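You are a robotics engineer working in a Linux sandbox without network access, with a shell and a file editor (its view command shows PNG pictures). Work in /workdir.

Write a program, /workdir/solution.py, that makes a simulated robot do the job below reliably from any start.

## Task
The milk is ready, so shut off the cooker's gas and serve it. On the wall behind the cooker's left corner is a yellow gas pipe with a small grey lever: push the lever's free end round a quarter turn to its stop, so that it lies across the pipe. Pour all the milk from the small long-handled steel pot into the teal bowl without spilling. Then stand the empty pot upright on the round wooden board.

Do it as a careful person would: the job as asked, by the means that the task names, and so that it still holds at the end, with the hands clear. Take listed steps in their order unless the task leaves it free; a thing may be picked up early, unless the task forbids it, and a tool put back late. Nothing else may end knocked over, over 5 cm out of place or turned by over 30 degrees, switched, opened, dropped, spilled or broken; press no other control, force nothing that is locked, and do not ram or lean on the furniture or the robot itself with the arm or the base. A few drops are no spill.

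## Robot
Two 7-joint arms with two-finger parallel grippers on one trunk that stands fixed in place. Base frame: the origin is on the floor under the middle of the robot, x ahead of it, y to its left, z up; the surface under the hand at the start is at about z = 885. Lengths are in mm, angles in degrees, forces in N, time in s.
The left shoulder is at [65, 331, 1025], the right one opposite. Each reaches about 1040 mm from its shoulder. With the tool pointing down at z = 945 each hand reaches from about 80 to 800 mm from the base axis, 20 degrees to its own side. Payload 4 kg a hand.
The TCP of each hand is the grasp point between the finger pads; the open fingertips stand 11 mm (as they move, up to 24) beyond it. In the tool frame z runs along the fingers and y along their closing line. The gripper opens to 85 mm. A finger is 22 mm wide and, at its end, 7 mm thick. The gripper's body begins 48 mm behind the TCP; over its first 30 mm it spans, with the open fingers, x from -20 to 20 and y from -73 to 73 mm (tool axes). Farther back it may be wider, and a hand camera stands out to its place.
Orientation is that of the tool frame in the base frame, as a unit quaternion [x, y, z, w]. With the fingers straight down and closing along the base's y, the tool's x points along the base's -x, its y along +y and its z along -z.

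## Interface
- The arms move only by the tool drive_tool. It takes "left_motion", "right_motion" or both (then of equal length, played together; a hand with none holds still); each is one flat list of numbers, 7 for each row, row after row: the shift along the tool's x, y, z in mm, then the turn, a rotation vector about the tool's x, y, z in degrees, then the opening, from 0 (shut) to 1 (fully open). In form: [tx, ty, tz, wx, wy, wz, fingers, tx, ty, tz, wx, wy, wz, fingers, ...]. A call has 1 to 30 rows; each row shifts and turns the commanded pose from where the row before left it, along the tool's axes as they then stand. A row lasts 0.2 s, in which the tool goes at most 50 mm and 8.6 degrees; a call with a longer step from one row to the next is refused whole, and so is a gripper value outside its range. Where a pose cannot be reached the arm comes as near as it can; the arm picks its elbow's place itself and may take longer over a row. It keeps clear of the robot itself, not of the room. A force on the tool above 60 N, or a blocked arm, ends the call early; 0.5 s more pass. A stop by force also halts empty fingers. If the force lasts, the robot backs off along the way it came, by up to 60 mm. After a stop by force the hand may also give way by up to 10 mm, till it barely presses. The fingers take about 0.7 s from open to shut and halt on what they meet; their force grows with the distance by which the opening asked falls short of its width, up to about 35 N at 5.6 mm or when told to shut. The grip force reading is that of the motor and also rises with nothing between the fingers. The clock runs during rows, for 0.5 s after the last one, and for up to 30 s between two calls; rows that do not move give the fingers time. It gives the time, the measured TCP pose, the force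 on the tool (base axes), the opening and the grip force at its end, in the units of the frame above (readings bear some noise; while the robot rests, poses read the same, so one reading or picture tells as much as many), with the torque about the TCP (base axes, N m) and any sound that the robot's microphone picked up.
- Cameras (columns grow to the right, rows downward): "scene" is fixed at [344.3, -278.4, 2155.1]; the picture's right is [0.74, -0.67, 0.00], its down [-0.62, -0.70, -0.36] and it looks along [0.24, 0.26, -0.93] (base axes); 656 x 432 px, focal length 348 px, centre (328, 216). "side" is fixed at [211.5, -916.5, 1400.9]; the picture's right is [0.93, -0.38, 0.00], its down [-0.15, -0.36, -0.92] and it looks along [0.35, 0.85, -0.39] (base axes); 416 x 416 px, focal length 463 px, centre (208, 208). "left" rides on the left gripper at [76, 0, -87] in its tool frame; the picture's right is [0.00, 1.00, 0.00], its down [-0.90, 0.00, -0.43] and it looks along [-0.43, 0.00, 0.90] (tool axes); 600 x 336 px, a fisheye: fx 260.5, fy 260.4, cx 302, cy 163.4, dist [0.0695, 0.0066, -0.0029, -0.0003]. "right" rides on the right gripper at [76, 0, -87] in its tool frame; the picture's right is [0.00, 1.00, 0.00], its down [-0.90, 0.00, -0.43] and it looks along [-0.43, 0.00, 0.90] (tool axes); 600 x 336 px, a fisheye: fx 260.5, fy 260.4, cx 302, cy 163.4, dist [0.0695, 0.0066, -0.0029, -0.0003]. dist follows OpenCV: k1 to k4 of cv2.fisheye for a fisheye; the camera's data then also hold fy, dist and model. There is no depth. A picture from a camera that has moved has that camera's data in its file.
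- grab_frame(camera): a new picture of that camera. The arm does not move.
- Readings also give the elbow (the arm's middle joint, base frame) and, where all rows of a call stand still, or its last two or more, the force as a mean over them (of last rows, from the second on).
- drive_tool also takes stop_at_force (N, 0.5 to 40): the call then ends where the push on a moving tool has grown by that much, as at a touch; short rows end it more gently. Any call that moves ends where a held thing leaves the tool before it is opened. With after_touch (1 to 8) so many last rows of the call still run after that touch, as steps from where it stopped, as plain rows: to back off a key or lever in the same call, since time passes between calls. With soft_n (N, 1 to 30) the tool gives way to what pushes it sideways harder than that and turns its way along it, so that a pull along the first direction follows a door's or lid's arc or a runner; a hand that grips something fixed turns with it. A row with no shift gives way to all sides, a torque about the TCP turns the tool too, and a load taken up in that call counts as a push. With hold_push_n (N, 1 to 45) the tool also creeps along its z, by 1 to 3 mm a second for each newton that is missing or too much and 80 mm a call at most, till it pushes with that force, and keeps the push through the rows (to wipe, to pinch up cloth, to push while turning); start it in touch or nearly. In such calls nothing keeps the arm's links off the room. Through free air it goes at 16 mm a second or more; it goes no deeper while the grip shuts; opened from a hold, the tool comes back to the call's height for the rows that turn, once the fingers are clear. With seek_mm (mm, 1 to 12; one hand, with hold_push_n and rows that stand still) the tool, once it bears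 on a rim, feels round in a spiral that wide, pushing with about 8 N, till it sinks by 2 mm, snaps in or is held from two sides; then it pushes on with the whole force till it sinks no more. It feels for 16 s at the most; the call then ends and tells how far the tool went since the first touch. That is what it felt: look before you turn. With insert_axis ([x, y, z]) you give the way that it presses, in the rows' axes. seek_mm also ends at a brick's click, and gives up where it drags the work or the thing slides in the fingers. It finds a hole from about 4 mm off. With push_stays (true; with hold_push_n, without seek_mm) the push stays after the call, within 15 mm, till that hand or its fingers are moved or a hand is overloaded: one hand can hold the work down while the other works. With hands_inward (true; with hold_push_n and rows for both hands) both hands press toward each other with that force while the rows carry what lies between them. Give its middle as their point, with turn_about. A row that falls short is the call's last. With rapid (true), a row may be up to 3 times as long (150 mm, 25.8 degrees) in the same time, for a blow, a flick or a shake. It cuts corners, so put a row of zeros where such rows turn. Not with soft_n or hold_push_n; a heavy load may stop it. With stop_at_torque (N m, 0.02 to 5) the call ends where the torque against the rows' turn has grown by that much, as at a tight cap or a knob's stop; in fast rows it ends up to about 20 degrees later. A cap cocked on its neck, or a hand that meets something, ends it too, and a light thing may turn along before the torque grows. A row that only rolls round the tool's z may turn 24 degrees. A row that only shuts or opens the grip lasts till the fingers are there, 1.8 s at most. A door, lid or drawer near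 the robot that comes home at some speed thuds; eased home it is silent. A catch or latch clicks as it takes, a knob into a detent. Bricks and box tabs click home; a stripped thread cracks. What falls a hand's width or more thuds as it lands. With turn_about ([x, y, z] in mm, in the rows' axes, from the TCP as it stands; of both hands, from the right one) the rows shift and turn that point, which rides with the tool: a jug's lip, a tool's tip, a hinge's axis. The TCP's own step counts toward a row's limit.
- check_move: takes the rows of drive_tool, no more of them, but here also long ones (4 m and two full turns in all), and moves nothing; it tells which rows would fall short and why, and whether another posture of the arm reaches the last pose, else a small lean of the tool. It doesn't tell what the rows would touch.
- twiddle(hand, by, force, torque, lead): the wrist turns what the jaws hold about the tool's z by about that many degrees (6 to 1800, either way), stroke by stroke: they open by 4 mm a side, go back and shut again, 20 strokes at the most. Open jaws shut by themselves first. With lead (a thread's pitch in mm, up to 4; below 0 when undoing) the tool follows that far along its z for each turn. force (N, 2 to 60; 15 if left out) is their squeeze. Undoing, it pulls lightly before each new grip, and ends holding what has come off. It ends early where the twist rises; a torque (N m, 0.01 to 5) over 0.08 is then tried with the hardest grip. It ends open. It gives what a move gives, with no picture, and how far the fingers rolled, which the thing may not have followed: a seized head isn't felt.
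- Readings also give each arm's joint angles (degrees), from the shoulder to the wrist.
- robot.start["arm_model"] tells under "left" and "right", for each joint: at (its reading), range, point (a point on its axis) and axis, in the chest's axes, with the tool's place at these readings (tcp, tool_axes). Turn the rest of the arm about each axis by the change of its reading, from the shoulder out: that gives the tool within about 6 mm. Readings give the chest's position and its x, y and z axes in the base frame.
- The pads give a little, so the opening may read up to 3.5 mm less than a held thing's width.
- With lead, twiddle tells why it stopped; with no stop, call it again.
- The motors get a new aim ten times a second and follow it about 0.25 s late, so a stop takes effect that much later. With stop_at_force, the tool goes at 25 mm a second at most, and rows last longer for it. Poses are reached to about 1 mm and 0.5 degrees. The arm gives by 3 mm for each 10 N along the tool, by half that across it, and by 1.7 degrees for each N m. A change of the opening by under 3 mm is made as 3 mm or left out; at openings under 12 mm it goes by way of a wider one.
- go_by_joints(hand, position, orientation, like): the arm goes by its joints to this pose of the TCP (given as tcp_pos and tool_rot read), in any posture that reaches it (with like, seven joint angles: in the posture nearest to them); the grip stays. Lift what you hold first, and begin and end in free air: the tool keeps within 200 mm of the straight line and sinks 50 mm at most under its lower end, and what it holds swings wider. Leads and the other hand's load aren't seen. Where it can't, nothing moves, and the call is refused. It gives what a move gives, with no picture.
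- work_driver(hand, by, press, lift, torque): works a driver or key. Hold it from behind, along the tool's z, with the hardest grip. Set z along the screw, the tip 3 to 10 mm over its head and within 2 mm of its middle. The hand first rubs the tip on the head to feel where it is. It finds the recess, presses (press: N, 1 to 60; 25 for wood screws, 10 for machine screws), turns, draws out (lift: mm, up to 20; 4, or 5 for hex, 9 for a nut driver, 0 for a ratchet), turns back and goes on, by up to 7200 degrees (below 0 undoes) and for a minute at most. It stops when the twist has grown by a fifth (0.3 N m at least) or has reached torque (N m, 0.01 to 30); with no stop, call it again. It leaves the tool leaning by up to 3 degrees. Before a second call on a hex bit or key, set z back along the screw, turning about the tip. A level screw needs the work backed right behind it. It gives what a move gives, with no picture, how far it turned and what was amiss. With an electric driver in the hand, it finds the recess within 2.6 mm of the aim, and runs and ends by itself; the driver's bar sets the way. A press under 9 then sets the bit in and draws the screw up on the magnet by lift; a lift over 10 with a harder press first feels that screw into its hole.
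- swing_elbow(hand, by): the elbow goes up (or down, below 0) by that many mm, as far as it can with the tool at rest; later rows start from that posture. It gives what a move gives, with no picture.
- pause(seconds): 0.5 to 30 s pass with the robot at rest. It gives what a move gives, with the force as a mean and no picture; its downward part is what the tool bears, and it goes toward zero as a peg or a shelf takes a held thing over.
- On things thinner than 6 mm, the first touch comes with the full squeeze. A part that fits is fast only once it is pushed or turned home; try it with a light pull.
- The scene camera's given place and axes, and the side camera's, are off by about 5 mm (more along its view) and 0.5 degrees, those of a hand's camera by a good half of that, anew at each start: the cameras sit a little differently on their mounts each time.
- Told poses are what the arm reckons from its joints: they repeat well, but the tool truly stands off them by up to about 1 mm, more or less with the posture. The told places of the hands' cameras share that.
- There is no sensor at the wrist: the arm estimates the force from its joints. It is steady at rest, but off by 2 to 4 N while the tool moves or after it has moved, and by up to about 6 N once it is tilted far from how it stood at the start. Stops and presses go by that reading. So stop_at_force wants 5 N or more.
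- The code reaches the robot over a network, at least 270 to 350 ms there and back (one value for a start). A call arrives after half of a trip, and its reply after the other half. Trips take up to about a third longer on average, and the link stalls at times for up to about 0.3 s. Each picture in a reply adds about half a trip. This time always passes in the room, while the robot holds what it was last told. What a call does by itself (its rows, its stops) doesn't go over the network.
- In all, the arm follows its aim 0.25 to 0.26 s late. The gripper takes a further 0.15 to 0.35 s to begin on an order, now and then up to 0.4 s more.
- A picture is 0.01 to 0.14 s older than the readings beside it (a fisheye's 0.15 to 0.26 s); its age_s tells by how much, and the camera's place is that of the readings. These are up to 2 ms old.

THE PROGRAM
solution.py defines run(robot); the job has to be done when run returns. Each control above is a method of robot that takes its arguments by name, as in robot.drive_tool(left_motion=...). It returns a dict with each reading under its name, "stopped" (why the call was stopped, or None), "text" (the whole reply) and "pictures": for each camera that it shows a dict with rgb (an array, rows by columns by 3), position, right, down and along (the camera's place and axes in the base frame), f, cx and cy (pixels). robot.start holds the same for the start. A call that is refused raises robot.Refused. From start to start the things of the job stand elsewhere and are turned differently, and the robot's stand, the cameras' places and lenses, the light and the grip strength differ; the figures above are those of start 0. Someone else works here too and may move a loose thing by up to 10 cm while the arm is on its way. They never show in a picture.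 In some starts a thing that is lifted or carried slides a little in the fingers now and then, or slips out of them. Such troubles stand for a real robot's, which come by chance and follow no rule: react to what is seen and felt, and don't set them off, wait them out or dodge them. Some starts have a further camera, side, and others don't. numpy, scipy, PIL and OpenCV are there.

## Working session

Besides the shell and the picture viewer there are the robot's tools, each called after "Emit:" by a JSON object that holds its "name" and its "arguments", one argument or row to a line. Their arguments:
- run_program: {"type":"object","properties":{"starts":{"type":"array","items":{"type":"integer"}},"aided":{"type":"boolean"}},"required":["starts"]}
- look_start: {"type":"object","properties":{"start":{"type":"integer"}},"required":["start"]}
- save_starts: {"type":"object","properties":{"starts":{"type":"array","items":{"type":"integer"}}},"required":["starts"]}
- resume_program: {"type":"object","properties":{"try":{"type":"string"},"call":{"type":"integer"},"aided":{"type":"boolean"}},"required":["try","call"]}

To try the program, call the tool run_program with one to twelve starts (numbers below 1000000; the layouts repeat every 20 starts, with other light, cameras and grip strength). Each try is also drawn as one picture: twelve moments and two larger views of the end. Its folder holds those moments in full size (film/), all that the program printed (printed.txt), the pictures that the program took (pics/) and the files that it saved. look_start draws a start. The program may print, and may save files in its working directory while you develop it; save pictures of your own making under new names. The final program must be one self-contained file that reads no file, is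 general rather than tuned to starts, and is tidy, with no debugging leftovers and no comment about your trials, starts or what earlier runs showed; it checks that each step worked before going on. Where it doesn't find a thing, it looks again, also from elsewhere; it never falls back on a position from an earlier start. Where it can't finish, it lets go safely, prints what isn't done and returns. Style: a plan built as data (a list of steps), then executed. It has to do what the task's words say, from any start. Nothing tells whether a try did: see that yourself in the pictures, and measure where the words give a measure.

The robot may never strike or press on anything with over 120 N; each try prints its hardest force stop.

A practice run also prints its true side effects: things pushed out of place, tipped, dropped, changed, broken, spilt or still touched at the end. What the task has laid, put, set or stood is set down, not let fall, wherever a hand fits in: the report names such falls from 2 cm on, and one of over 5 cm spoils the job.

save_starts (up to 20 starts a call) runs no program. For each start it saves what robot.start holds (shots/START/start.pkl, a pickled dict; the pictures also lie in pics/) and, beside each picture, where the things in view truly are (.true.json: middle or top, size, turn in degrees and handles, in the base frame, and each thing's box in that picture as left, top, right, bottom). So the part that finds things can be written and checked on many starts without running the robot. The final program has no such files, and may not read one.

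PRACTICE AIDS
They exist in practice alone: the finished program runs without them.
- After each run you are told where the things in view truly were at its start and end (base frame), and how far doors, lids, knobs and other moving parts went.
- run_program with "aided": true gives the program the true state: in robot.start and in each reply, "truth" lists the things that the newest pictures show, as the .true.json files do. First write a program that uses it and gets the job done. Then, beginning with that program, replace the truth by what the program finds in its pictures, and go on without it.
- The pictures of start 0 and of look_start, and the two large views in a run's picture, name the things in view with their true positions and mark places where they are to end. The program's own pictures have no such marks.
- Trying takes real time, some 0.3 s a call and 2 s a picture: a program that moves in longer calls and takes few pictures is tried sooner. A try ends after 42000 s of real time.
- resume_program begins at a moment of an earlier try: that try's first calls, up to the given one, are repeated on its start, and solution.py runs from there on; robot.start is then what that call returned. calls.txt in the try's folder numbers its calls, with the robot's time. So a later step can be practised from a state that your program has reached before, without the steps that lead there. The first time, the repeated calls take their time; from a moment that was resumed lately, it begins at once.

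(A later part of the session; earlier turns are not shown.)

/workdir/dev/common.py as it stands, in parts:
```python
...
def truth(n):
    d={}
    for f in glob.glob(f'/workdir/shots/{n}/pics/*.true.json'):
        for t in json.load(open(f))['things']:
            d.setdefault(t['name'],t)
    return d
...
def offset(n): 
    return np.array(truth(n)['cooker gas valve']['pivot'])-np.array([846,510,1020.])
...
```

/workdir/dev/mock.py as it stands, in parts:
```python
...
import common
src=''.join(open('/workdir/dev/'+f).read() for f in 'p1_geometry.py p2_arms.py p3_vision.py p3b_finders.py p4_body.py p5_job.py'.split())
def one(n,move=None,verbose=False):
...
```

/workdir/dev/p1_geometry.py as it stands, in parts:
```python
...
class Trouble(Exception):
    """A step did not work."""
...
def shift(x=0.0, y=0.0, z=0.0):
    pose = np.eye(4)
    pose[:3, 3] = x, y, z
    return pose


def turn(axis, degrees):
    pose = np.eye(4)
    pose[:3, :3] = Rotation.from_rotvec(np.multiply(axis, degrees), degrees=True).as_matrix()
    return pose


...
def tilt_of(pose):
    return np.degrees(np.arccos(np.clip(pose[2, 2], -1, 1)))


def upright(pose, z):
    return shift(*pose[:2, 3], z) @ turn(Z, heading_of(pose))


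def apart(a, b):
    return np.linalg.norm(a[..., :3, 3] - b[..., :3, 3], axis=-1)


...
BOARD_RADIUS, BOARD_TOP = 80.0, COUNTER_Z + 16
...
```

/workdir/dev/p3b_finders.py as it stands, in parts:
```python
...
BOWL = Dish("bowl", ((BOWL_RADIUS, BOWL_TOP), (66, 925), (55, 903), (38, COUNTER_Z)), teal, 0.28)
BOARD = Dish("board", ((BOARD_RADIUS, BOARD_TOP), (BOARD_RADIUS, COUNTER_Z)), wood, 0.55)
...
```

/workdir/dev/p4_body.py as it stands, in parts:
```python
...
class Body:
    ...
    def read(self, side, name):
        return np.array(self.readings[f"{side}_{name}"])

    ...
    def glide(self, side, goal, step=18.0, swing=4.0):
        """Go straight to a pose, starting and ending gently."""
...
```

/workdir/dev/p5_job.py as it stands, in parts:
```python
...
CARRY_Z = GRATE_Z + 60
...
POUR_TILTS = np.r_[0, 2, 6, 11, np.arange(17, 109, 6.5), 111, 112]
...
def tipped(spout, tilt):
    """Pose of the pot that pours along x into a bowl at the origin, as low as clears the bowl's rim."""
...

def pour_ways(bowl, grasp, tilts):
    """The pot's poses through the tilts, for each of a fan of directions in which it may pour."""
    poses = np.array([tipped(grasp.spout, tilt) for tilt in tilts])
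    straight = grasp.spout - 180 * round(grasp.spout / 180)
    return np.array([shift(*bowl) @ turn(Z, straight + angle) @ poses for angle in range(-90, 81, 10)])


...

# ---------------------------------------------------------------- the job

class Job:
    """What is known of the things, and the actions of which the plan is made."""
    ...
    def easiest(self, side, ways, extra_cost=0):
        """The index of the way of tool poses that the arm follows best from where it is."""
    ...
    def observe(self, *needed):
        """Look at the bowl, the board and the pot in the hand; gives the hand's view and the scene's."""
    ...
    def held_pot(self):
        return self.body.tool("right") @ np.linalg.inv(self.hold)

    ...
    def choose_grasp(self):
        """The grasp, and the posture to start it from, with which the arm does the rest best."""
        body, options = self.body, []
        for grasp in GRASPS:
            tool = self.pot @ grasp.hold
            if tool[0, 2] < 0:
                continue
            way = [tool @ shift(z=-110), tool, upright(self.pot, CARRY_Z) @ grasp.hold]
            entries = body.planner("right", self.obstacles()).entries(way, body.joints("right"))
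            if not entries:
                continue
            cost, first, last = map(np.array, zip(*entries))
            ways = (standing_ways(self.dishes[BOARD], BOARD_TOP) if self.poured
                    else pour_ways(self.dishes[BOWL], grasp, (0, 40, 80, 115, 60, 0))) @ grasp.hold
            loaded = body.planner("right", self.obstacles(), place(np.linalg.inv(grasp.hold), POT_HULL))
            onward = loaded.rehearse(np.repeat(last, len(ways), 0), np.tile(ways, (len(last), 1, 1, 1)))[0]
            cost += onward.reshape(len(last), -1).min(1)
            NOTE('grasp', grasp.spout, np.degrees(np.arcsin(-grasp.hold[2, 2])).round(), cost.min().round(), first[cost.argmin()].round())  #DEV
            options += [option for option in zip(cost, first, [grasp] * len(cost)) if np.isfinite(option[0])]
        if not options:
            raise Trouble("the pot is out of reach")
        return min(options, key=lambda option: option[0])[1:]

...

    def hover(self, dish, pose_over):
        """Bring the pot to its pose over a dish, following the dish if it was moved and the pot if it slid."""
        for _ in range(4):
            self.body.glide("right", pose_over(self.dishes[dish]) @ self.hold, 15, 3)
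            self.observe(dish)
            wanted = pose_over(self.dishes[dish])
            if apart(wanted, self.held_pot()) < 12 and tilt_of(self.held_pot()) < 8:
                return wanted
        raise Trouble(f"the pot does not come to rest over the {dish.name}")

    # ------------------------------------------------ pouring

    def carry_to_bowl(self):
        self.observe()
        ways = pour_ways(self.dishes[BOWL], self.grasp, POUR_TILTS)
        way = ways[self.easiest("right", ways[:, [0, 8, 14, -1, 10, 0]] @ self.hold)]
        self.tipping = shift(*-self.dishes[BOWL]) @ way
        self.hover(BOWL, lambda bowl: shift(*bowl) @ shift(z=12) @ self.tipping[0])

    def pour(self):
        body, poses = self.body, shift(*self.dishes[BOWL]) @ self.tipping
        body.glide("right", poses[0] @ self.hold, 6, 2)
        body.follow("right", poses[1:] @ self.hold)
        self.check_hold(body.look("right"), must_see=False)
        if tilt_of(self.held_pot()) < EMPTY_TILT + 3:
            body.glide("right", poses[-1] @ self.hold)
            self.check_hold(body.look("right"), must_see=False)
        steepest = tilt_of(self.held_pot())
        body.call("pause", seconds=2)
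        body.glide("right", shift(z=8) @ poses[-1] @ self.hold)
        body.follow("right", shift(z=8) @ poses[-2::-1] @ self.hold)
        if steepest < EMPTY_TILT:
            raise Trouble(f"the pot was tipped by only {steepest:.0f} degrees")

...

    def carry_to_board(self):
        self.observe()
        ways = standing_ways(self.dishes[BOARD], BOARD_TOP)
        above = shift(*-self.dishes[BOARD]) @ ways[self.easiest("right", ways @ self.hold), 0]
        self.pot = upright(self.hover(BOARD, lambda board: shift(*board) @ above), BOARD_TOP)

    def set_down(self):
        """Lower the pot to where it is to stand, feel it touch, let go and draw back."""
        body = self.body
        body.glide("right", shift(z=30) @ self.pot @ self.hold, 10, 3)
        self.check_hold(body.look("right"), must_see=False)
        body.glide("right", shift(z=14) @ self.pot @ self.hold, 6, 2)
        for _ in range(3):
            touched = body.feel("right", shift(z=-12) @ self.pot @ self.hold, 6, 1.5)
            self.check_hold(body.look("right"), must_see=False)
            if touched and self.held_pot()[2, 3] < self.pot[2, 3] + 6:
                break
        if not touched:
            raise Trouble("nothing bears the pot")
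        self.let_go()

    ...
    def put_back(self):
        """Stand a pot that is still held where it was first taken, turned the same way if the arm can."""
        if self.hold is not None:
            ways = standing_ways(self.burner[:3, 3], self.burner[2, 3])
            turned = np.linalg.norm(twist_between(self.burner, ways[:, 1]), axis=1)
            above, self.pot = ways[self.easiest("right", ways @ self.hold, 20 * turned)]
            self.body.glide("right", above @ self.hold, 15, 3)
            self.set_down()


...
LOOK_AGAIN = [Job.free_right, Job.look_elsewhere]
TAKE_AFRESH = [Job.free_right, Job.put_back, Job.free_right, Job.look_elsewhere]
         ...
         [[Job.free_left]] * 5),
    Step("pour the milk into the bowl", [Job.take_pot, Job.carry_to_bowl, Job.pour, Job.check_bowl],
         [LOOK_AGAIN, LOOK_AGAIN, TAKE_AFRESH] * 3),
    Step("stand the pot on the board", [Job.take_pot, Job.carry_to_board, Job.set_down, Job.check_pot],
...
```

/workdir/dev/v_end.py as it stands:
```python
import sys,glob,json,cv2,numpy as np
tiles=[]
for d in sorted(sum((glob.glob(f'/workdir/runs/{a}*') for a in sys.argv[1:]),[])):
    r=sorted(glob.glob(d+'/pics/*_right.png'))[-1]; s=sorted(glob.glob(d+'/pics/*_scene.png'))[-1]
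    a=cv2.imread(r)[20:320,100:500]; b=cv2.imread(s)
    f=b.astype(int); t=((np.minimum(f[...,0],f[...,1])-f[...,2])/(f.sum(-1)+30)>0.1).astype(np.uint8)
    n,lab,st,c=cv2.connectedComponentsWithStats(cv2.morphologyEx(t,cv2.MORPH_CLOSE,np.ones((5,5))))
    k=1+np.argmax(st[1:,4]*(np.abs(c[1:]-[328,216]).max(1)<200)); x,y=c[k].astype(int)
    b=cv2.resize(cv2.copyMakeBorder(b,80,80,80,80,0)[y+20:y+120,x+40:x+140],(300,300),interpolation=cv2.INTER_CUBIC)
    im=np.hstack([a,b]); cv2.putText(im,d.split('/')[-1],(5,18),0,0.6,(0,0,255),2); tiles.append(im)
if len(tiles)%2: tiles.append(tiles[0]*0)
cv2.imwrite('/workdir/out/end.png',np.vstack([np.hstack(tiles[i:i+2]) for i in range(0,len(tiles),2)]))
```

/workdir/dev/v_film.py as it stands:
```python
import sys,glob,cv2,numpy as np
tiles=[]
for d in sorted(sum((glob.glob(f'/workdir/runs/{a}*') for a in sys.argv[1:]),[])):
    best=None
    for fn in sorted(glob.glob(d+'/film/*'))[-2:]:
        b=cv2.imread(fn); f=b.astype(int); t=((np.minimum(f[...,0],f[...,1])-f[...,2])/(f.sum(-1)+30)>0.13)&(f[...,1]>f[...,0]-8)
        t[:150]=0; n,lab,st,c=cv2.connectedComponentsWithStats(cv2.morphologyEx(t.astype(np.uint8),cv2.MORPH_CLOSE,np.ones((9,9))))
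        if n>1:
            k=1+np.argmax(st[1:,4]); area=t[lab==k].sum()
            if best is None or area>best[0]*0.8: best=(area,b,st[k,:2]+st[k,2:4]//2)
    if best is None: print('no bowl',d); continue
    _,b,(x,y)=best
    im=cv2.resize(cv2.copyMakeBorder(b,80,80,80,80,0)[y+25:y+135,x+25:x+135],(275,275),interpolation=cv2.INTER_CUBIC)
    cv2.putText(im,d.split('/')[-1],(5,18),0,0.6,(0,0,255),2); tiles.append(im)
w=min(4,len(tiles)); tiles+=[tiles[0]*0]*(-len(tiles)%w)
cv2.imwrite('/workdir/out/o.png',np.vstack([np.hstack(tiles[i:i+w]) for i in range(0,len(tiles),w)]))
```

Emit:
{"name": "run_program", "arguments": {
  "starts": [52,53,60,61,62,63]
}}

```text
start 52: the program ran to its end; ended at 223 s after 101 calls; force stops 0; side effects: none; picture: runs/027_start52/film.png
truly, at the start (base frame, mm): cooker gas valve middle [828.0, 460.0, 1035.0], turned to 90.0 degrees (shut 0.0, open 90.0); small pot middle [685.0, -90.0, 948.0], turned 0.0 degrees; bowl middle [336.0, -338.0, 922.0], turned -92.0 degrees; round serving board middle [529.0, -371.0, 898.0], turned -16.0 degrees; french door lever middle [220.0, 526.0, 930.0], turned to -0.0 degrees (shut 0.0, open 40.0); kettle lid middle [457.0, 193.0, 1022.0], turned 80.0 degrees; stove kettle middle [455.0, 180.0, 1002.0], turned 80.0 degrees; ignition button middle [296.0, -80.0, 815.0], slid to -0.0 (shut 0.0, open 4.0); front right burner knob middle [290.0, -150.0, 815.0], turned to 0.0 degrees (shut 0.0, open 160.0); right french door middle [494.0, 555.0, 972.0], turned to 96.0 degrees (shut 0.0, open 100.0); back right burner knob middle [290.0, 15.0, 815.0], turned to 0.0 degrees (shut 0.0, open 160.0)
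truly, at the end (base frame, mm): cooker gas valve middle [828.0, 445.0, 1020.0], turned to -0.0 degrees (shut 0.0, open 90.0); small pot middle [531.0, -374.0, 939.0], turned -14.0 degrees; bowl middle [336.0, -338.0, 922.0], turned -92.0 degrees; round serving board middle [529.0, -371.0, 898.0], turned -16.0 degrees; right french door middle [494.0, 555.0, 972.0], turned to 96.0 degrees (shut 0.0, open 100.0); kettle lid middle [457.0, 193.0, 1022.0], turned 80.0 degrees; stove kettle middle [455.0, 180.0, 1002.0], turned 80.0 degrees; ignition button middle [296.0, -80.0, 815.0], slid to -0.0 (shut 0.0, open 4.0); front right burner knob middle [290.0, -150.0, 815.0], turned to 0.0 degrees (shut 0.0, open 160.0); back right burner knob middle [290.0, 15.0, 815.0], turned to 0.0 degrees (shut 0.0, open 160.0)
truly, parts that move: cooker gas valve turns from 0 (shut) to 90 (open) degrees: 90 at the start, -0 to 90 on the way, -0 at the end; french door lever turns from 0 (shut) to 40 (open) degrees: -0 at the start, -0 to -0 on the way, -0 at the end; ignition button slides from 0 (shut) to 4 (open) mm: -0 at the start, -0 to -0 on the way, -0 at the end; front right burner knob turns from 0 (shut) to 160 (open) degrees: 0 at the start, 0 to 0 on the way, 0 at the end; right french door turns from 0 (shut) to 100 (open) degrees: 96 at the start, 96 to 96 on the way, 96 at the end; back right burner knob turns from 0 (shut) to 160 (open) degrees: 0 at the start, 0 to 0 on the way, 0 at the end; back left burner knob turns from 0 (shut) to 160 (open) degrees: 0 at the start, 0 to 0 on the way, 0 at the end; detergent pump slides from 0 (shut) to 12 (open) mm: -0 at the start, -0 to -0 on the way, -0 at the end
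done: find the cooker
done: shut the gas valve
done: pour the milk into the bowl
done: stand the pot on the board
done: epilogue

start 53: the program ran to its end; ended at 214 s after 93 calls; force stops 0; side effects: none; picture: runs/027_start53/film.png
truly, at the start (base frame, mm): cooker gas valve middle [778.0, 460.0, 1035.0], turned to 90.0 degrees (shut 0.0, open 90.0); small pot middle [635.0, -90.0, 948.0], turned 0.0 degrees; bowl middle [274.0, -330.0, 922.0], turned -90.0 degrees; round serving board middle [462.0, -394.0, 898.0], turned 170.0 degrees; kettle lid middle [407.0, 193.0, 1022.0], turned 80.0 degrees; stove kettle middle [405.0, 180.0, 1002.0], turned 80.0 degrees; front left burner knob middle [240.0, 180.0, 815.0], turned to 0.0 degrees (shut 0.0, open 160.0); oven knob middle [240.0, 265.0, 815.0], turned to 0.0 degrees (shut 0.0, open 210.0); ignition button middle [246.0, -80.0, 815.0], slid to -0.0 (shut 0.0, open 4.0); back left burner knob middle [240.0, 110.0, 815.0], turned to 0.0 degrees (shut 0.0, open 160.0); front right burner knob middle [240.0, -150.0, 815.0], turned to 0.0 degrees (shut 0.0, open 160.0); back right burner knob middle [240.0, 15.0, 815.0], turned to 0.0 degrees (shut 0.0, open 160.0); right french door middle [444.0, 555.0, 972.0], turned to 96.0 degrees (shut 0.0, open 100.0)
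truly, at the end (base frame, mm): cooker gas valve middle [778.0, 445.0, 1020.0], turned to -0.0 degrees (shut 0.0, open 90.0); small pot middle [465.0, -398.0, 939.0], turned -18.0 degrees; bowl middle [274.0, -330.0, 922.0], turned -90.0 degrees; round serving board middle [462.0, -394.0, 898.0], turned 170.0 degrees; right french door middle [444.0, 555.0, 972.0], turned to 96.0 degrees (shut 0.0, open 100.0); kettle lid middle [407.0, 193.0, 1022.0], turned 80.0 degrees; stove kettle middle [405.0, 180.0, 1002.0], turned 80.0 degrees; ignition button middle [246.0, -80.0, 815.0], slid to -0.0 (shut 0.0, open 4.0); front right burner knob middle [240.0, -150.0, 815.0], turned to 0.0 degrees (shut 0.0, open 160.0); back right burner knob middle [240.0, 15.0, 815.0], turned to 0.0 degrees (shut 0.0, open 160.0)
truly, parts that move: cooker gas valve turns from 0 (shut) to 90 (open) degrees: 90 at the start, -0 to 90 on the way, -0 at the end; front left burner knob turns from 0 (shut) to 160 (open) degrees: 0 at the start, 0 to 0 on the way, 0 at the end; oven knob turns from 0 (shut) to 210 (open) degrees: 0 at the start, 0 to 0 on the way, 0 at the end; ignition button slides from 0 (shut) to 4 (open) mm: -0 at the start, -0 to -0 on the way, -0 at the end; back left burner knob turns from 0 (shut) to 160 (open) degrees: 0 at the start, 0 to 0 on the way, 0 at the end; front right burner knob turns from 0 (shut) to 160 (open) degrees: 0 at the start, 0 to 0 on the way, 0 at the end; back right burner knob turns from 0 (shut) to 160 (open) degrees: 0 at the start, 0 to 0 on the way, 0 at the end; right french door turns from 0 (shut) to 100 (open) degrees: 96 at the start, 96 to 96 on the way, 96 at the end
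done: find the cooker
done: shut the gas valve
done: pour the milk into the bowl
done: stand the pot on the board
done: epilogue

start 60: the program ran to its end; ended at 226 s after 100 calls; force stops 0; side effects: none; picture: runs/027_start60/film.png
truly, at the start (base frame, mm): cooker gas valve middle [828.0, 510.0, 1035.0], turned to 90.0 degrees (shut 0.0, open 90.0); small pot middle [685.0, -40.0, 948.0], turned 0.0 degrees; bowl middle [398.0, -382.0, 922.0], turned 47.0 degrees; round serving board middle [621.0, -332.0, 898.0], turned -20.0 degrees; french door lever middle [220.0, 576.0, 930.0], turned to -0.0 degrees (shut 0.0, open 40.0); kettle lid middle [457.0, 243.0, 1022.0], turned 80.0 degrees; right french door middle [494.0, 605.0, 972.0], turned to 96.0 degrees (shut 0.0, open 100.0); stove kettle middle [455.0, 230.0, 1002.0], turned 80.0 degrees; front right burner knob middle [290.0, -100.0, 815.0], turned to 0.0 degrees (shut 0.0, open 160.0); ignition button middle [296.0, -30.0, 815.0], slid to -0.0 (shut 0.0, open 4.0); back right burner knob middle [290.0, 65.0, 815.0], turned to 0.0 degrees (shut 0.0, open 160.0)
truly, at the end (base frame, mm): cooker gas valve middle [828.0, 495.0, 1020.0], turned to -0.0 degrees (shut 0.0, open 90.0); small pot middle [622.0, -330.0, 939.0], turned -2.0 degrees; bowl middle [398.0, -382.0, 922.0], turned 47.0 degrees; round serving board middle [621.0, -332.0, 898.0], turned -20.0 degrees; right french door middle [494.0, 605.0, 972.0], turned to 96.0 degrees (shut 0.0, open 100.0); kettle lid middle [457.0, 243.0, 1022.0], turned 80.0 degrees; stove kettle middle [455.0, 230.0, 1002.0], turned 80.0 degrees; front right burner knob middle [290.0, -100.0, 815.0], turned to 0.0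 degrees (shut 0.0, open 160.0); ignition button middle [296.0, -30.0, 815.0], slid to -0.0 (shut 0.0, open 4.0); back right burner knob middle [290.0, 65.0, 815.0], turned to 0.0 degrees (shut 0.0, open 160.0)
truly, parts that move: cooker gas valve turns from 0 (shut) to 90 (open) degrees: 90 at the start, -0 to 90 on the way, -0 at the end; french door lever turns from 0 (shut) to 40 (open) degrees: -0 at the start, -0 to -0 on the way, -0 at the end; right french door turns from 0 (shut) to 100 (open) degrees: 96 at the start, 96 to 96 on the way, 96 at the end; front right burner knob turns from 0 (shut) to 160 (open) degrees: 0 at the start, 0 to 0 on the way, 0 at the end; ignition button slides from 0 (shut) to 4 (open) mm: -0 at the start, -0 to -0 on the way, -0 at the end; back right burner knob turns from 0 (shut) to 160 (open) degrees: 0 at the start, 0 to 0 on the way, 0 at the end; back left burner knob turns from 0 (shut) to 160 (open) degrees: 0 at the start, 0 to 0 on the way, 0 at the end; pot curtain slides from 0 (shut) to 43 (open) mm: 0 at the start, 0 to 0 on the way, 0 at the end
done: find the cooker
done: shut the gas valve
done: pour the milk into the bowl
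done: stand the pot on the board
done: epilogue

start 61: the program ran to its end; ended at 221 s after 99 calls; force stops 0; side effects: none; picture: runs/027_start61/film.png
truly, at the start (base frame, mm): cooker gas valve middle [828.0, 460.0, 1035.0], turned to 90.0 degrees (shut 0.0, open 90.0); small pot middle [685.0, -90.0, 948.0], turned 0.0 degrees; bowl middle [369.0, -368.0, 922.0], turned 180.0 degrees; round serving board middle [560.0, -360.0, 898.0], turned -90.0 degrees; french door lever middle [220.0, 526.0, 930.0], turned to -0.0 degrees (shut 0.0, open 40.0); right french door middle [494.0, 555.0, 972.0], turned to 96.0 degrees (shut 0.0, open 100.0); front right burner knob middle [290.0, -150.0, 815.0], turned to 0.0 degrees (shut 0.0, open 160.0); ignition button middle [296.0, -80.0, 815.0], slid to -0.0 (shut 0.0, open 4.0); kettle lid middle [457.0, 193.0, 1022.0], turned 80.0 degrees; stove kettle middle [455.0, 180.0, 1002.0], turned 80.0 degrees; back right burner knob middle [290.0, 15.0, 815.0], turned to 0.0 degrees (shut 0.0, open 160.0)
truly, at the end (base frame, mm): cooker gas valve middle [828.0, 445.0, 1020.0], turned to -0.0 degrees (shut 0.0, open 90.0); small pot middle [563.0, -359.0, 939.0], turned -32.0 degrees; bowl middle [369.0, -368.0, 922.0], turned 180.0 degrees; round serving board middle [560.0, -360.0, 898.0], turned -90.0 degrees; right french door middle [494.0, 555.0, 972.0], turned to 96.0 degrees (shut 0.0, open 100.0); kettle lid middle [457.0, 193.0, 1022.0], turned 80.0 degrees; stove kettle middle [455.0, 180.0, 1002.0], turned 80.0 degrees; front right burner knob middle [290.0, -150.0, 815.0], turned to 0.0 degrees (shut 0.0, open 160.0); ignition button middle [296.0, -80.0, 815.0],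 slid to -0.0 (shut 0.0, open 4.0); back right burner knob middle [290.0, 15.0, 815.0], turned to 0.0 degrees (shut 0.0, open 160.0)
truly, parts that move: cooker gas valve turns from 0 (shut) to 90 (open) degrees: 90 at the start, -0 to 90 on the way, -0 at the end; french door lever turns from 0 (shut) to 40 (open) degrees: -0 at the start, -0 to -0 on the way, -0 at the end; right french door turns from 0 (shut) to 100 (open) degrees: 96 at the start, 96 to 96 on the way, 96 at the end; front right burner knob turns from 0 (shut) to 160 (open) degrees: 0 at the start, 0 to 0 on the way, 0 at the end; ignition button slides from 0 (shut) to 4 (open) mm: -0 at the start, -0 to -0 on the way, -0 at the end; back right burner knob turns from 0 (shut) to 160 (open) degrees: 0 at the start, 0 to 0 on the way, 0 at the end; back left burner knob turns from 0 (shut) to 160 (open) degrees: 0 at the start, 0 to 0 on the way, 0 at the end; detergent pump slides from 0 (shut) to 12 (open) mm: -0 at the start, -0 to -0 on the way, -0 at the end
done: find the cooker
done: shut the gas valve
done: pour the milk into the bowl
done: stand the pot on the board
done: epilogue

start 62: the program ran to its end; ended at 227 s after 99 calls; force stops 0; side effects: none; picture: runs/027_start62/film.png
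truly, at the start (base frame, mm): cooker gas valve middle [878.0, 460.0, 1035.0], turned to 90.0 degrees (shut 0.0, open 90.0); small pot middle [735.0, -90.0, 948.0], turned 0.0 degrees; bowl middle [476.0, -501.0, 922.0], turned 36.0 degrees; round serving board middle [701.0, -376.0, 898.0], turned -90.0 degrees; french door lever middle [270.0, 526.0, 930.0], turned to -0.0 degrees (shut 0.0, open 40.0); front right burner knob middle [340.0, -150.0, 815.0], turned to 0.0 degrees (shut 0.0, open 160.0); ignition button middle [346.0, -80.0, 815.0], slid to -0.0 (shut 0.0, open 4.0); kettle lid middle [507.0, 193.0, 1022.0], turned 80.0 degrees; stove kettle middle [505.0, 180.0, 1002.0], turned 80.0 degrees; right french door middle [544.0, 555.0, 972.0], turned to 96.0 degrees (shut 0.0, open 100.0); back right burner knob middle [340.0, 15.0, 815.0], turned to 0.0 degrees (shut 0.0, open 160.0)
truly, at the end (base frame, mm): cooker gas valve middle [878.0, 445.0, 1020.0], turned to -0.0 degrees (shut 0.0, open 90.0); small pot middle [695.0, -381.0, 939.0], turned -2.0 degrees; bowl middle [476.0, -501.0, 922.0], turned 36.0 degrees; round serving board middle [701.0, -376.0, 898.0], turned -90.0 degrees; right french door middle [544.0, 555.0, 972.0], turned to 96.0 degrees (shut 0.0, open 100.0); kettle lid middle [507.0, 193.0, 1022.0], turned 80.0 degrees; stove kettle middle [505.0, 180.0, 1002.0], turned 80.0 degrees; front right burner knob middle [340.0, -150.0, 815.0], turned to 0.0 degrees (shut 0.0, open 160.0); ignition button middle [346.0, -80.0, 815.0], slid to -0.0 (shut 0.0, open 4.0); back right burner knob middle [340.0, 15.0, 815.0], turned to 0.0 degrees (shut 0.0, open 160.0)
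truly, parts that move: cooker gas valve turns from 0 (shut) to 90 (open) degrees: 90 at the start, -0 to 90 on the way, -0 at the end; french door lever turns from 0 (shut) to 40 (open) degrees: -0 at the start, -0 to -0 on the way, -0 at the end; front right burner knob turns from 0 (shut) to 160 (open) degrees: 0 at the start, 0 to 0 on the way, 0 at the end; ignition button slides from 0 (shut) to 4 (open) mm: -0 at the start, -0 to -0 on the way, -0 at the end; right french door turns from 0 (shut) to 100 (open) degrees: 96 at the start, 96 to 96 on the way, 96 at the end; back right burner knob turns from 0 (shut) to 160 (open) degrees: 0 at the start, 0 to 0 on the way, 0 at the end; back left burner knob turns from 0 (shut) to 160 (open) degrees: 0 at the start, 0 to 0 on the way, 0 at the end; front left burner knob turns from 0 (shut) to 160 (open) degrees: 0 at the start, 0 to 0 on the way, 0 at the end
done: find the cooker
done: shut the gas valve
done: pour the milk into the bowl
done: stand the pot on the board
done: epilogue

start 63: the program ran to its end; ended at 242 s after 104 calls; force stops 0; side effects: none; picture: runs/027_start63/film.png
truly, at the start (base frame, mm): cooker gas valve middle [878.0, 460.0, 1035.0], turned to 90.0 degrees (shut 0.0, open 90.0); small pot middle [735.0, -90.0, 948.0], turned 0.0 degrees; bowl middle [377.0, -330.0, 922.0], turned -90.0 degrees; round serving board middle [558.0, -427.0, 898.0], turned 88.0 degrees; french door lever middle [270.0, 526.0, 930.0], turned to -0.0 degrees (shut 0.0, open 40.0); kettle lid middle [507.0, 193.0, 1022.0], turned 80.0 degrees; stove kettle middle [505.0, 180.0, 1002.0], turned 80.0 degrees; ignition button middle [346.0, -80.0, 815.0], slid to -0.0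 (shut 0.0, open 4.0); right french door middle [544.0, 555.0, 972.0], turned to 96.0 degrees (shut 0.0, open 100.0); front right burner knob middle [340.0, -150.0, 815.0], turned to 0.0 degrees (shut 0.0, open 160.0); back right burner knob middle [340.0, 15.0, 815.0], turned to 0.0 degrees (shut 0.0, open 160.0)
truly, at the end (base frame, mm): cooker gas valve middle [878.0, 445.0, 1020.0], turned to -0.0 degrees (shut 0.0, open 90.0); small pot middle [557.0, -424.0, 939.0], turned 120.0 degrees; bowl middle [377.0, -330.0, 922.0], turned -90.0 degrees; round serving board middle [558.0, -427.0, 898.0], turned 88.0 degrees; right french door middle [544.0, 555.0, 972.0], turned to 96.0 degrees (shut 0.0, open 100.0); kettle lid middle [507.0, 193.0, 1022.0], turned 80.0 degrees; stove kettle middle [505.0, 180.0, 1002.0], turned 80.0 degrees; ignition button middle [346.0, -80.0, 815.0], slid to -0.0 (shut 0.0, open 4.0); front right burner knob middle [340.0, -150.0, 815.0], turned to 0.0 degrees (shut 0.0, open 160.0); back right burner knob middle [340.0, 15.0, 815.0], turned to 0.0 degrees (shut 0.0, open 160.0)
truly, parts that move: cooker gas valve turns from 0 (shut) to 90 (open) degrees: 90 at the start, -0 to 90 on the way, -0 at the end; french door lever turns from 0 (shut) to 40 (open) degrees: -0 at the start, -0 to -0 on the way, -0 at the end; ignition button slides from 0 (shut) to 4 (open) mm: -0 at the start, -0 to -0 on the way, -0 at the end; right french door turns from 0 (shut) to 100 (open) degrees: 96 at the start, 96 to 96 on the way, 96 at the end; front right burner knob turns from 0 (shut) to 160 (open) degrees: 0 at the start, 0 to 0 on the way, 0 at the end; back right burner knob turns from 0 (shut) to 160 (open) degrees: 0 at the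 start, 0 to 0 on the way, 0 at the end; back left burner knob turns from 0 (shut) to 160 (open) degrees: 0 at the start, 0 to 0 on the way, 0 at the end; front left burner knob turns from 0 (shut) to 160 (open) degrees: 0 at the start, 0 to 0 on the way, 0 at the end
done: find the cooker
done: shut the gas valve
done: pour the milk into the bowl
done: stand the pot on the board
done: epilogue
```

```bash
cd /workdir; cat > dev/holds.sh <<'E'
#!/bin/bash
for r in /workdir/runs/$1_start*; do echo -n "${r##*start}: "; grep -E "^held|left the tool|^TROUBLE|^pot " $r/log.txt | grep -v "^  " | sed -E 's/held .*slid \[ *([^ ]+) +([^ ]+) +([^ ]+) *\] sunk (\S+).*/\2,s\4/; s/^pot( close)? \[[^]]*\] \S+ (\S+) tilt (\S+).*/P\2/; s/\.0 *$//' | tr '\n' ' ' ; echo -n " w"; grep -oE " w[0-9]\.[0-9]" $r/log.txt | uniq | tr -d 'w\n' | sed 's/ 0\.[0-9]//g' | cut -c1-60; echo; done | grep .
E
chmod +x dev/holds.sh; dev/holds.sh 027; cat out/mock_*.txt | cut -c1-210; cd dev; python3 v_film.py 027 >/dev/null 2>&1; python3 v_end.py 027 >/dev/null 2>&1
```

```text
52: P0.41 P0.5 P0.42 -1.8,s1 -5.1,s1 -5.6,s1 -5.5,s2 -4.2,s3 -3.9,s3 -9.7,s6 -9.6,s6 -9.6,s6 P0.63  w 7.2 6.8 6.0
53: P0.39 P0.5 P0.41 -2.3,s3 -1.6,s3 -1.7,s3 -2.4,s3 -3.,s4 -2.9,s4 -8.5,s6 -9.6,s6 -9.6,s6 P0.62  w 7.1 6.7 6.3
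60: P0.43 P0.48 P0.42 -2.2,s1 -1.3,s1 -1.2,s-0 -1.,s1 -2.8,s1 -2.9,s1 -2.8,s1 -2.9,s2 -2.6,s2 P0.58  w 7.6 7.2
61: P0.37 P0.51 P0.39 -1.6,s2 -0.1,s2 1.,s2 0.2,s4 -0.1,s5 0.,s5 -1.8,s3 -1.8,s3 -1.6,s2 P0.56  w 7.2
62: P0.37 P0.5 P0.38 -2.2,s5 -1.5,s4 0.6,s5 0.5,s5 3.3,s5 -2.5,s3 -2.,s2 -1.1,s2 -1.4,s2 -1.1,s2 P0.57  w 7.1
63: P0.29 P0.5 P0.4 -2.5,s3 -2.2,s3 -2.2,s3 -3.6,s4 -1.2,s4 -0.9,s4 -0.2,s6 -0.5,s6 -0.4,s6 -0.4,s6 P0.63  w 7.2 6.8
0 14s legs 22 clear L27 R40 grasp -65 55.0 1668.0 [ 28.  47. -45.  53.  66.  86. -84.] [1390.0, 1362.0] ['0 moved board [-46. -54.   0.]']
1 15s legs 21 clear L27 R52 grasp -65 55.0 1626.0 [ 43.  35.   2.  64.  32.  66. -71.] [1354.0, 1311.0] ['1 moved board [ 36. -67.   0.]']
2 13s legs 22 clear L27 R49 grasp -65 55.0 1651.0 [ 18.  52. -60.  51.  78.  88. -80.] [1361.0, 1306.0] ['2 moved board [ 25. -59.   0.]']
3 14s legs 23 clear L27 R64 grasp -65 55.0 1700.0 [ 18.  52. -60.  51.  78.  88. -80.] [1385.0, 1241.0] ['3 moved board [60. 36.  0.]']
4 12s legs 13 clear L27 R64 grasp 65 55.0 1757.0 [ 45.  13.  35. 101. -21.  34.  21.] [1465.0, 1347.0] ['4 moved board [-59. -47.   0.]']
5 13s legs 22 clear L27 R58 grasp -65 55.0 1682.0 [ 40.  42.   3.  53.  30.  68. -65.] [1409.0, 1326.0] ['5 moved board [ 31. -87.   0.]']
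6 13s legs 22 clear L27 R44 grasp -65 55.0 1594.0 [ 24.  46. -38.  52.  60.  79. -76.] [1318.0, 1299.0] ['6 moved board [85. -7.  0.]']
7 12s legs 19 clear L27 R49 grasp -65 55.0 1695.0 [ 37.  38. -26.  63.  51.  78. -86.] [1420.0, 1385.0] ['7 moved board [-68. -68.   0.]']
9 14s legs 15 clear L27 R57 grasp 65 40.0 1540.0 [ 43.  33.  59. 100. -87.  41.  82.] [1237.0, 1466.0] ['9 moved board [ 49. -52.   0.]']
8 14s legs 21 clear L27 R65 grasp -65 55.0 1586.0 [ 20.  47. -33.  48.  56.  75. -68.] [1310.0, 1291.0] ['8 moved board [ 52. -55.   0.]']
10 13s legs 25 clear L27 R67 grasp -65 55.0 1678.0 [ 19.  45. -53.  63.  69.  84. -87.] [1391.0, 1264.0] ['10 moved board [-65.  -5.   0.]']
11 16s legs 23 clear L27 R67 grasp -65 55.0 1652.0 [  15.   49.  -66.   63. -101.  -91.   91.] [1349.0, 1284.0] ['11 moved board [-49. -36.   0.]']
12 13s legs 21 clear L27 R55 grasp -65 55.0 1619.0 [ 42.  35.   0.  64.  33.  66. -72.] [1350.0, 1316.0] ['12 moved board [-31. -57.   0.]']
13 12s legs 18 clear L27 R50 grasp -65 55.0 1680.0 [ 32.  32. -23.  72.  48.  71. -85.] [1410.0, 1350.0] ['13 moved board [ 62. -71.   0.]']
14 14s legs 21 clear L27 R65 grasp -65 55.0 1707.0 [ 39.  42. -16.  53.  45.  76. -77.] [1432.0, 1318.0] ['14 moved board [ 36. -65.   0.]']
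15 14s legs 24 clear L27 R67 grasp -65 55.0 1615.0 [ 22.  48. -44.  52.  65.  82. -78.] [1340.0, 1282.0] ['15 moved board [-33. -87.   0.]']
17 12s legs 13 clear L27 R57 grasp 65 55.0 1971.0 [ 41.  30.  29.  76. -21.  43.  11.] [1687.0, 1342.0] ['17 moved board [-70. -27.   0.]']
16 20s legs 25 clear L20 R67 grasp -65 55.0 1492.0 [ -4.  51. -59.  53.  73.  76. -62.] [1206.0, 1259.0] ['16 moved board [-71. -32.   0.]']
18 13s legs 18 clear L27 R56 grasp -65 55.0 1602.0 [ 32.  32. -23.  72.  48.  71. -85.] [1330.0, 1254.0] ['18 moved board [-51. -65.   0.]']
19 12s legs 18 clear L27 R67 grasp -65 55.0 1597.0 [ 32.  32. -23.  72.  48.  71. -85.] [1325.0, 1343.0] ['19 moved board [ 16. -80.   0.]']
0 14s legs 22 clear L27 R35 grasp -65 55.0 1668.0 [ 28.  47. -45.  53.  66.  86. -84.] [1548.0, 1298.0] ['0 moved bowl [59. 15.  0.]']
1 28s legs 28 clear L27 R51 grasp -65 55.0 1626.0 [ 43.  35.   2.  64.  32.  66. -71.] [inf, 25.0, inf, 22.0, inf, 1205.0, 1373.0, 1231.0] ['1 moved bowl [ 36. -67.   0.]', '  trouble: the right arm has no free
2 16s legs 22 clear L27 R42 grasp -65 55.0 1651.0 [ 18.  52. -60.  51.  78.  88. -80.] [1288.0, 1248.0] ['2 moved bowl [-5. 72.  0.]']
3 17s legs 23 clear L27 R64 grasp -65 55.0 1700.0 [ 18.  52. -60.  51.  78.  88. -80.] [1314.0, 1619.0] ['3 moved bowl [59. 12.  0.]']
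4 16s legs 13 clear L27 R49 grasp 65 55.0 1757.0 [ 45.  13.  35. 101. -21.  34.  21.] [2582.0, 1770.0] ['4 moved bowl [ 75. -28.   0.]']
6 15s legs 22 clear L27 R65 grasp -65 55.0 1594.0 [ 24.  46. -38.  52.  60.  79. -76.] [1339.0, 1416.0] ['6 moved bowl [31. 74.  0.]']
5 27s legs 30 clear L27 R64 grasp -65 55.0 1671.0 [ 18.  53. -63.  51.  80.  90. -80.] [inf, 12.0, inf, 12.0, inf, 1220.0, 1348.0, 1445.0] ['5 moved bowl [ 28. -57.   0.]', '  trouble: the right arm has no free
8 15s legs 21 clear L27 R65 grasp -65 55.0 1586.0 [ 20.  47. -33.  48.  56.  75. -68.] [1301.0, 1404.0] ['8 moved bowl [27. 62.  0.]']
7 30s legs 27 clear L27 R39 grasp -65 55.0 1665.0 [ 47.  36.  -4.  64.  37.  71. -80.] [inf, 24.0, inf, 19.0, inf, 1228.0, 1354.0, 1304.0] ['7 moved bowl [ 11. -68.   0.]', '  trouble: the right arm has no free
9 13s legs 15 clear L27 R58 grasp 65 40.0 1540.0 [ 43.  33.  59. 100. -87.  41.  82.] [1510.0, 1597.0] ['9 moved bowl [ 49. -52.   0.]']
10 13s legs 25 clear L27 R47 grasp -65 55.0 1678.0 [ 19.  45. -53.  63.  69.  84. -87.] [1403.0, 1274.0] ['10 moved bowl [ 66. -19.   0.]']
11 15s legs 23 clear L27 R46 grasp -65 55.0 1652.0 [  15.   49.  -66.   63. -101.  -91.   91.] [1336.0, 1265.0] ['11 moved bowl [-49. -36.   0.]']
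12 13s legs 21 clear L27 R60 grasp -65 55.0 1619.0 [ 42.  35.   0.  64.  33.  66. -72.] [1304.0, 1250.0] ['12 moved bowl [ 23. -83.   0.]']
13 12s legs 18 clear L27 R50 grasp -65 55.0 1680.0 [ 32.  32. -23.  72.  48.  71. -85.] [1410.0, 1322.0] []
15 13s legs 24 clear L27 R44 grasp -65 55.0 1615.0 [ 22.  48. -44.  52.  65.  82. -78.] [1312.0, 1263.0] ['15 moved bowl [ 18. -92.   0.]']
14 28s legs 27 clear L27 R39 grasp -65 55.0 1707.0 [ 39.  42. -16.  53.  45.  76. -77.] [inf, 29.0, inf, 10.0, inf, 1215.0, 1433.0, 1335.0] ['14 moved bowl [ 36. -65.   0.]', '  trouble: the right arm has no fr
16 18s legs 25 clear L20 R64 grasp -65 55.0 1492.0 [ -4.  51. -59.  53.  73.  76. -62.] [1202.0, 1249.0] ['16 moved bowl [61. 41.  0.]']
18 15s legs 18 clear L27 R21 grasp -65 55.0 1602.0 [ 32.  32. -23.  72.  48.  71. -85.] [1660.0, 1251.0] ['18 moved bowl [ 81. -16.   0.]']
19 14s legs 18 clear L27 R67 grasp -65 55.0 1597.0 [ 32.  32. -23.  72.  48.  71. -85.] [1388.0, 1231.0] ['19 moved bowl [ 16. -80.   0.]']
17 64s legs 32 clear L27 R57 grasp 65 55.0 1971.0 [ 41.  30.  29.  76. -21.  43.  11.] [inf, 16.0, inf, 9.0, inf, 1226.0] ['17 moved bowl [ 37. -55.   0.]', '  trouble: the right arm has no free way on from her
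0 20s legs 29 clear L27 R40 grasp -65 55.0 1369.0 [ 17.  14.  -8. 100.  38.  48. -70.] [1390.0, 1247.0, 1213.0] ['0 slip [  49. -417.  906.] 0 -4.0', '  trouble: the right arm was stopped: left']
1 22s legs 28 clear L27 R43 grasp -65 40.0 1525.0 [ 42.   9.  -5. 113.  51.  48. -84.] [1354.0, 1083.0, 1355.0] ['1 slip [ -26. -249.  909.] 11 13.0', '  trouble: the right arm was stopped: left']
2 17s legs 38 clear L27 R49 grasp -65 55.0 1651.0 [ 18.  52. -60.  51.  78.  88. -80.] [1361.0, 1267.0] ['2 slip [ -21. -477.  890.] 0 -76.0', '  trouble: the right arm was stopped: left', '  trouble: the pot i
3 21s legs 27 clear L27 R48 grasp 65 55.0 1527.0 [ -83.   66. -129.  117.   74.   85.  -44.] [1385.0, 1340.0, 1274.0] ['3 slip [-100. -466.  906.] 0 -17.0', '  trouble: the right arm was stopped: left']
4 20s legs 21 clear L27 R62 grasp 65 55.0 1757.0 [ 45.  13.  35. 101. -21.  34.  21.] [1465.0, 1531.0, 1354.0] ['4 slip [ -44. -325.  890.] 0 9.0', '  trouble: the right arm was stopped: left']
5 21s legs 28 clear L27 R58 grasp 65 55.0 1647.0 [-34.  -8.  -6. 123. -26.  35.  42.] [1409.0, 1334.0, 1255.0] ['5 slip [-110. -441.  906.] 0 -23.0', '  trouble: the right arm was stopped: left']
7 25s legs 26 clear L27 R49 grasp 65 55.0 1387.0 [-61.  26. -88. 110.  64.  61. -81.] [1420.0, 1305.0, 1216.0] ['7 slip [  92. -486.  906.] 0 -49.0', '  trouble: the right arm was stopped: left']
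6 32s legs 31 clear L27 R37 grasp -65 55.0 1594.0 [ 24.  46. -38.  52.  60.  79. -76.] [1318.0, 1407.0, 1598.0] ['6 slip [  30. -285.  890.] 0 3.0', '  trouble: the right arm was stopped: left']
8 20s legs 28 clear L27 R65 grasp -65 55.0 1483.0 [-17.  19. -38.  98.  50.  59. -84.] [1310.0, 1260.0, 1240.0] ['8 slip [ -75. -444.  906.] 0 -22.0', '  trouble: the right arm was stopped: left']
9 23s legs 24 clear L27 R58 grasp 65 40.0 1540.0 [ 43.  33.  59. 100. -87.  41.  82.] [1237.0, 1319.0, 1365.0] ['9 slip [  20. -288.  890.] 0 29.0', '  trouble: the right arm was stopped: left']
10 18s legs 33 clear L27 R67 grasp 65 55.0 1369.0 [-15.  13.   7. 101. -35.  43.  62.] [1391.0, 1278.0, 1221.0] ['10 slip [  62. -375.  906.] 0 -0.0', '  trouble: the right arm was stopped: left']
11 18s legs 30 clear L27 R54 grasp -65 55.0 1652.0 [  15.   49.  -66.   63. -101.  -91.   91.] [1349.0, 1567.0, 1324.0] ['11 slip [ 134. -118.  901.] 23 -43.0', '  trouble: the right arm was stopped: left']
13 12s legs 18 clear L27 R50 grasp -65 55.0 1680.0 [ 32.  32. -23.  72.  48.  71. -85.] [1410.0, 1322.0] []
12 20s legs 28 clear L27 R41 grasp -65 55.0 1619.0 [ 42.  35.   0.  64.  33.  66. -72.] [1350.0, 1274.0, 1238.0] ['12 slip [-123. -269.  912.] 6 3.0', '  trouble: the right arm was stopped: left']
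15 13s legs 24 clear L27 R67 grasp -65 55.0 1615.0 [ 22.  48. -44.  52.  65.  82. -78.] [1340.0, 1267.0] []
14 34s legs 28 clear L27 R48 grasp -65 55.0 1707.0 [ 39.  42. -16.  53.  45.  76. -77.] [1432.0, 1411.0, 1308.0] ['14 slip [  96. -162.  907.] 14 26.0', '  trouble: the right arm was stopped: left']
16 77s legs 37 clear L20 R57 grasp -65 40.0 1329.0 [ -56.   59. -110.  124.  -76.  -79.   96.] [1206.0, 990.0, 1336.0] ['16 slip [ -59. -267.  915.] 1 14.0', '  trouble: the right arm was stopped: left']
17 89s legs 22 clear L27 R48 grasp 65 55.0 1971.0 [ 41.  30.  29.  76. -21.  43.  11.] [1686.0, 1414.0, 1277.0] ['17 slip [ -40. -372.  890.] 0 -23.0', '  trouble: the right arm was stopped: left']
18 40s legs 24 clear L27 R56 grasp 65 55.0 1366.0 [ 10.  -1.   9. 117.  14.  30. -22.] [1330.0, 1272.0, 1211.0] ['18 slip [  65. -360.  906.] 0 -30.0', '  trouble: the right arm was stopped: left']
19 23s legs 24 clear L27 R53 grasp -65 55.0 1597.0 [ 32.  32. -23.  72.  48.  71. -85.] [1325.0, 1232.0, 1232.0] ['19 slip [ -70. -303.  890.] 0 3.0', '  trouble: the right arm was stopped: left']
```

View /workdir/out/o.png

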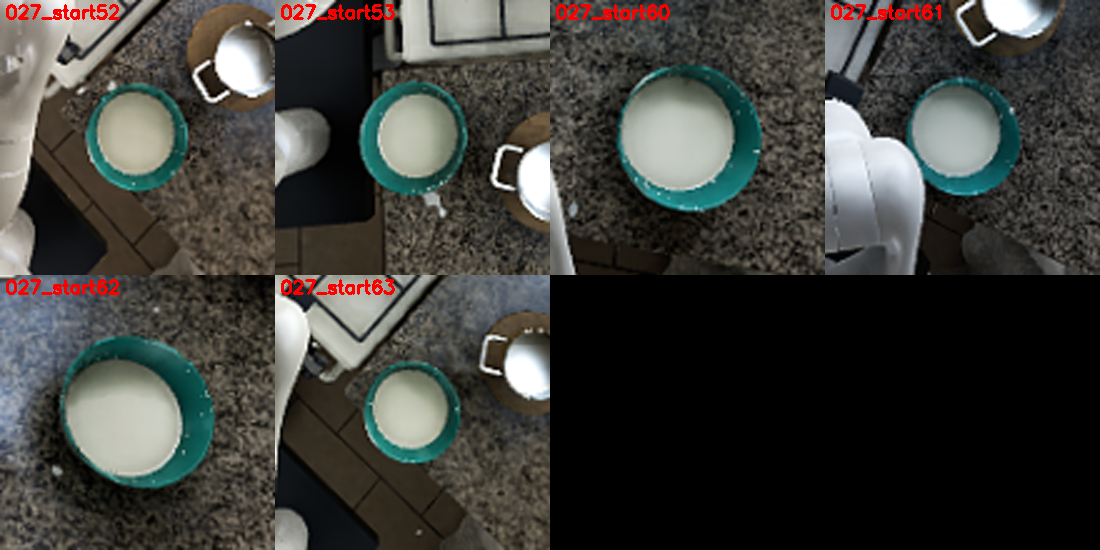

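```bash
cd /workdir; grep -h "not done" out/mock_*.txt | cut -c1-900; cd dev; python3 - <<'E'
s=open('p5_job.py').read()
def rep(a,b,new):
    global s
    i=s.index(a); j=s.index(b,i); s=s[:i]+new+s[j:]
rep("    def hover(self","    # ------------------------------------------------ pouring",'''    def hover(self, dish, choose_pose):
        """Bring the pot to a pose over a dish, which is chosen anew if the dish was moved or the pot slid."""
        self.observe()
        for _ in range(4):
            over = choose_pose(self.dishes[dish])
            self.body.glide("right", shift(*self.dishes[dish]) @ over @ self.hold, 15, 3)
            self.observe(dish)
            wanted = shift(*self.dishes[dish]) @ over
            if apart(wanted, self.held_pot()) < 12 and tilt_of(self.held_pot()) < 8:
                return wanted
        raise Trouble(f"the pot does not come to rest over the {dish.name}")

''')
rep("    def carry_to_bowl(self):","    def pour(self)",'''    def choose_pour(self, bowl):
        ways = pour_ways(self.grasp, POUR_TILTS)
        self.tipping = ways[self.easiest("right", shift(*bowl) @ ways[:, [0, 8, 14, -1, 10, 0]] @ self.hold)]
        return shift(z=12) @ self.tipping[0]

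    def carry_to_bowl(self):
        self.hover(BOWL, self.choose_pour)

''')
rep("    def carry_to_board(self):","    def set_down(self)",'''    def choose_stand(self, board):
        ways = standing_ways(BOARD_TOP)
        return ways[self.easiest("right", shift(*board) @ ways @ self.hold), 0]

    def carry_to_board(self):
        self.pot = upright(self.hover(BOARD, self.choose_stand), BOARD_TOP)

''')
rep("def pour_ways(","# ---------------------------------------------------------------- the job",'''def pour_ways(grasp, tilts):
    """The pot's poses through the tilts, for each of a fan of directions in which it may pour."""
    poses = np.array([tipped(grasp.spout, tilt) for tilt in tilts])
    straight = grasp.spout - 180 * round(grasp.spout / 180)
    return np.array([turn(Z, straight + angle) @ poses for angle in range(-90, 81, 10)])


def standing_ways(height):
    """The pot's poses above and on a spot at the origin, for each way round that it may stand."""
    return np.array([[shift(z=z) @ turn(Z, heading) for z in (CARRY_Z, height)] for heading in range(-180, 180, 15)])


''')
s=s.replace("""(standing_ways(self.dishes[BOARD], BOARD_TOP) if self.poured
                    else pour_ways(self.dishes[BOWL], grasp, (0, 40, 80, 115, 60, 0))) @ grasp.hold""","""(shift(*self.dishes[BOARD]) @ standing_ways(BOARD_TOP) if self.poured
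                    else shift(*self.dishes[BOWL]) @ pour_ways(grasp, (0, 40, 80, 115, 60, 0))) @ grasp.hold""")
s=s.replace("ways = standing_ways(self.burner[:3, 3], self.burner[2, 3])","ways = shift(*self.burner[:2, 3]) @ standing_ways(self.burner[2, 3])")
s=s.replace("""Job.pour, Job.check_bowl],
         [LOOK_AGAIN, LOOK_AGAIN, TAKE_AFRESH] * 3""","""Job.pour, Job.check_bowl],
         [LOOK_AGAIN, TAKE_AFRESH] * 4""")
open('p5_job.py','w').write(s)
E
for n in $(seq 0 19); do python3 - <<E
from common import *
T=truth($n); K=np.array([570,95,0])+offset($n)
print($n,K[:2].round(),'bowl',(np.array(T['bowl']['centre'])-K)[:2].round(),'board',(np.array(T['round serving board']['centre'])-K)[:2].round(),[(k[:8],(np.array(v['centre'])-K)[:2].round().astype(int).tolist()) for k,v in T.items() if any(w in k for w in ('bottle','basket','lemon'))])
E
done
```

```text
17 64s legs 32 clear L27 R57 grasp 65 55.0 1971.0 [ 41.  30.  29.  76. -21.  43.  11.] [inf, 16.0, inf, 9.0, inf, 1226.0] ['17 moved bowl [ 37. -55.   0.]', '  trouble: the right arm has no free way on from here', '  trouble: the right arm has no free way on from here', '  trouble: the right arm has no free way on from here', '  trouble: the pot is out of reach', '  trouble: the pot is out of reach', '  trouble: the pot is out of reach', '  trouble: the pot is out of reach', '  trouble: the pot is out of reach', '  trouble: the pot is out of reach', '  trouble: the pot is out of reach', 'not done: pour the milk into the bowl; stand the pot on the board']
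2 17s legs 38 clear L27 R49 grasp -65 55.0 1651.0 [ 18.  52. -60.  51.  78.  88. -80.] [1361.0, 1267.0] ['2 slip [ -21. -477.  890.] 0 -76.0', '  trouble: the right arm was stopped: left', '  trouble: the pot is out of reach', '  trouble: the pot is out of reach', '  trouble: the pot is out of reach', '  trouble: the pot is out of reach', '  trouble: the pot is out of reach', '  trouble: the pot is out of reach', '  trouble: the pot is out of reach', '  trouble: the pot is out of reach', '  trouble: the pot is out of reach', 'not done: stand the pot on the board']
0 [570.  95.] bowl [-172. -477.] board [  51. -427.] []
1 [570.  45.] bowl [-201. -413.] board [ -10. -405.] []
2 [620.  45.] bowl [-144. -546.] board [  81. -421.] []
3 [620.  45.] bowl [-243. -375.] board [ -62. -472.] []
4 [520.  45.] bowl [-138. -527.] board [  95. -364.] []
5 [620.  45.] bowl [-242. -375.] board [ -55. -460.] []
6 [620.  45.] bowl [-199. -478.] board [  -4. -537.] []
7 [520.  95.] bowl [-179. -471.] board [  88. -482.] []
8 [670.  -5.] bowl [-224. -430.] board [ -45. -426.] []
9 [670.  -5.] bowl [-147. -487.] board [  47. -439.] []
10 [570.  45.] bowl [-206. -428.] board [ 129. -359.] []
11 [570.  45.] bowl [-109. -420.] board [ 101. -367.] []
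12 [570.  45.] bowl [-234. -383.] board [ -41. -416.] []
13 [520.  45.] bowl [-246. -375.] board [ -58. -439.] []
14 [570.  95.] bowl [-220. -395.] board [   9. -480.] []
15 [620.  45.] bowl [-211. -436.] board [   2. -350.] []
16 [ 720. -155.] bowl [-207. -428.] board [  87. -405.] []
17 [620. 145.] bowl [-159. -559.] board [  76. -359.] []
18 [520.  45.] bowl [-206. -466.] board [ 106. -366.] []
19 [520.  45.] bowl [-210. -451.] board [ -24. -405.] []
```

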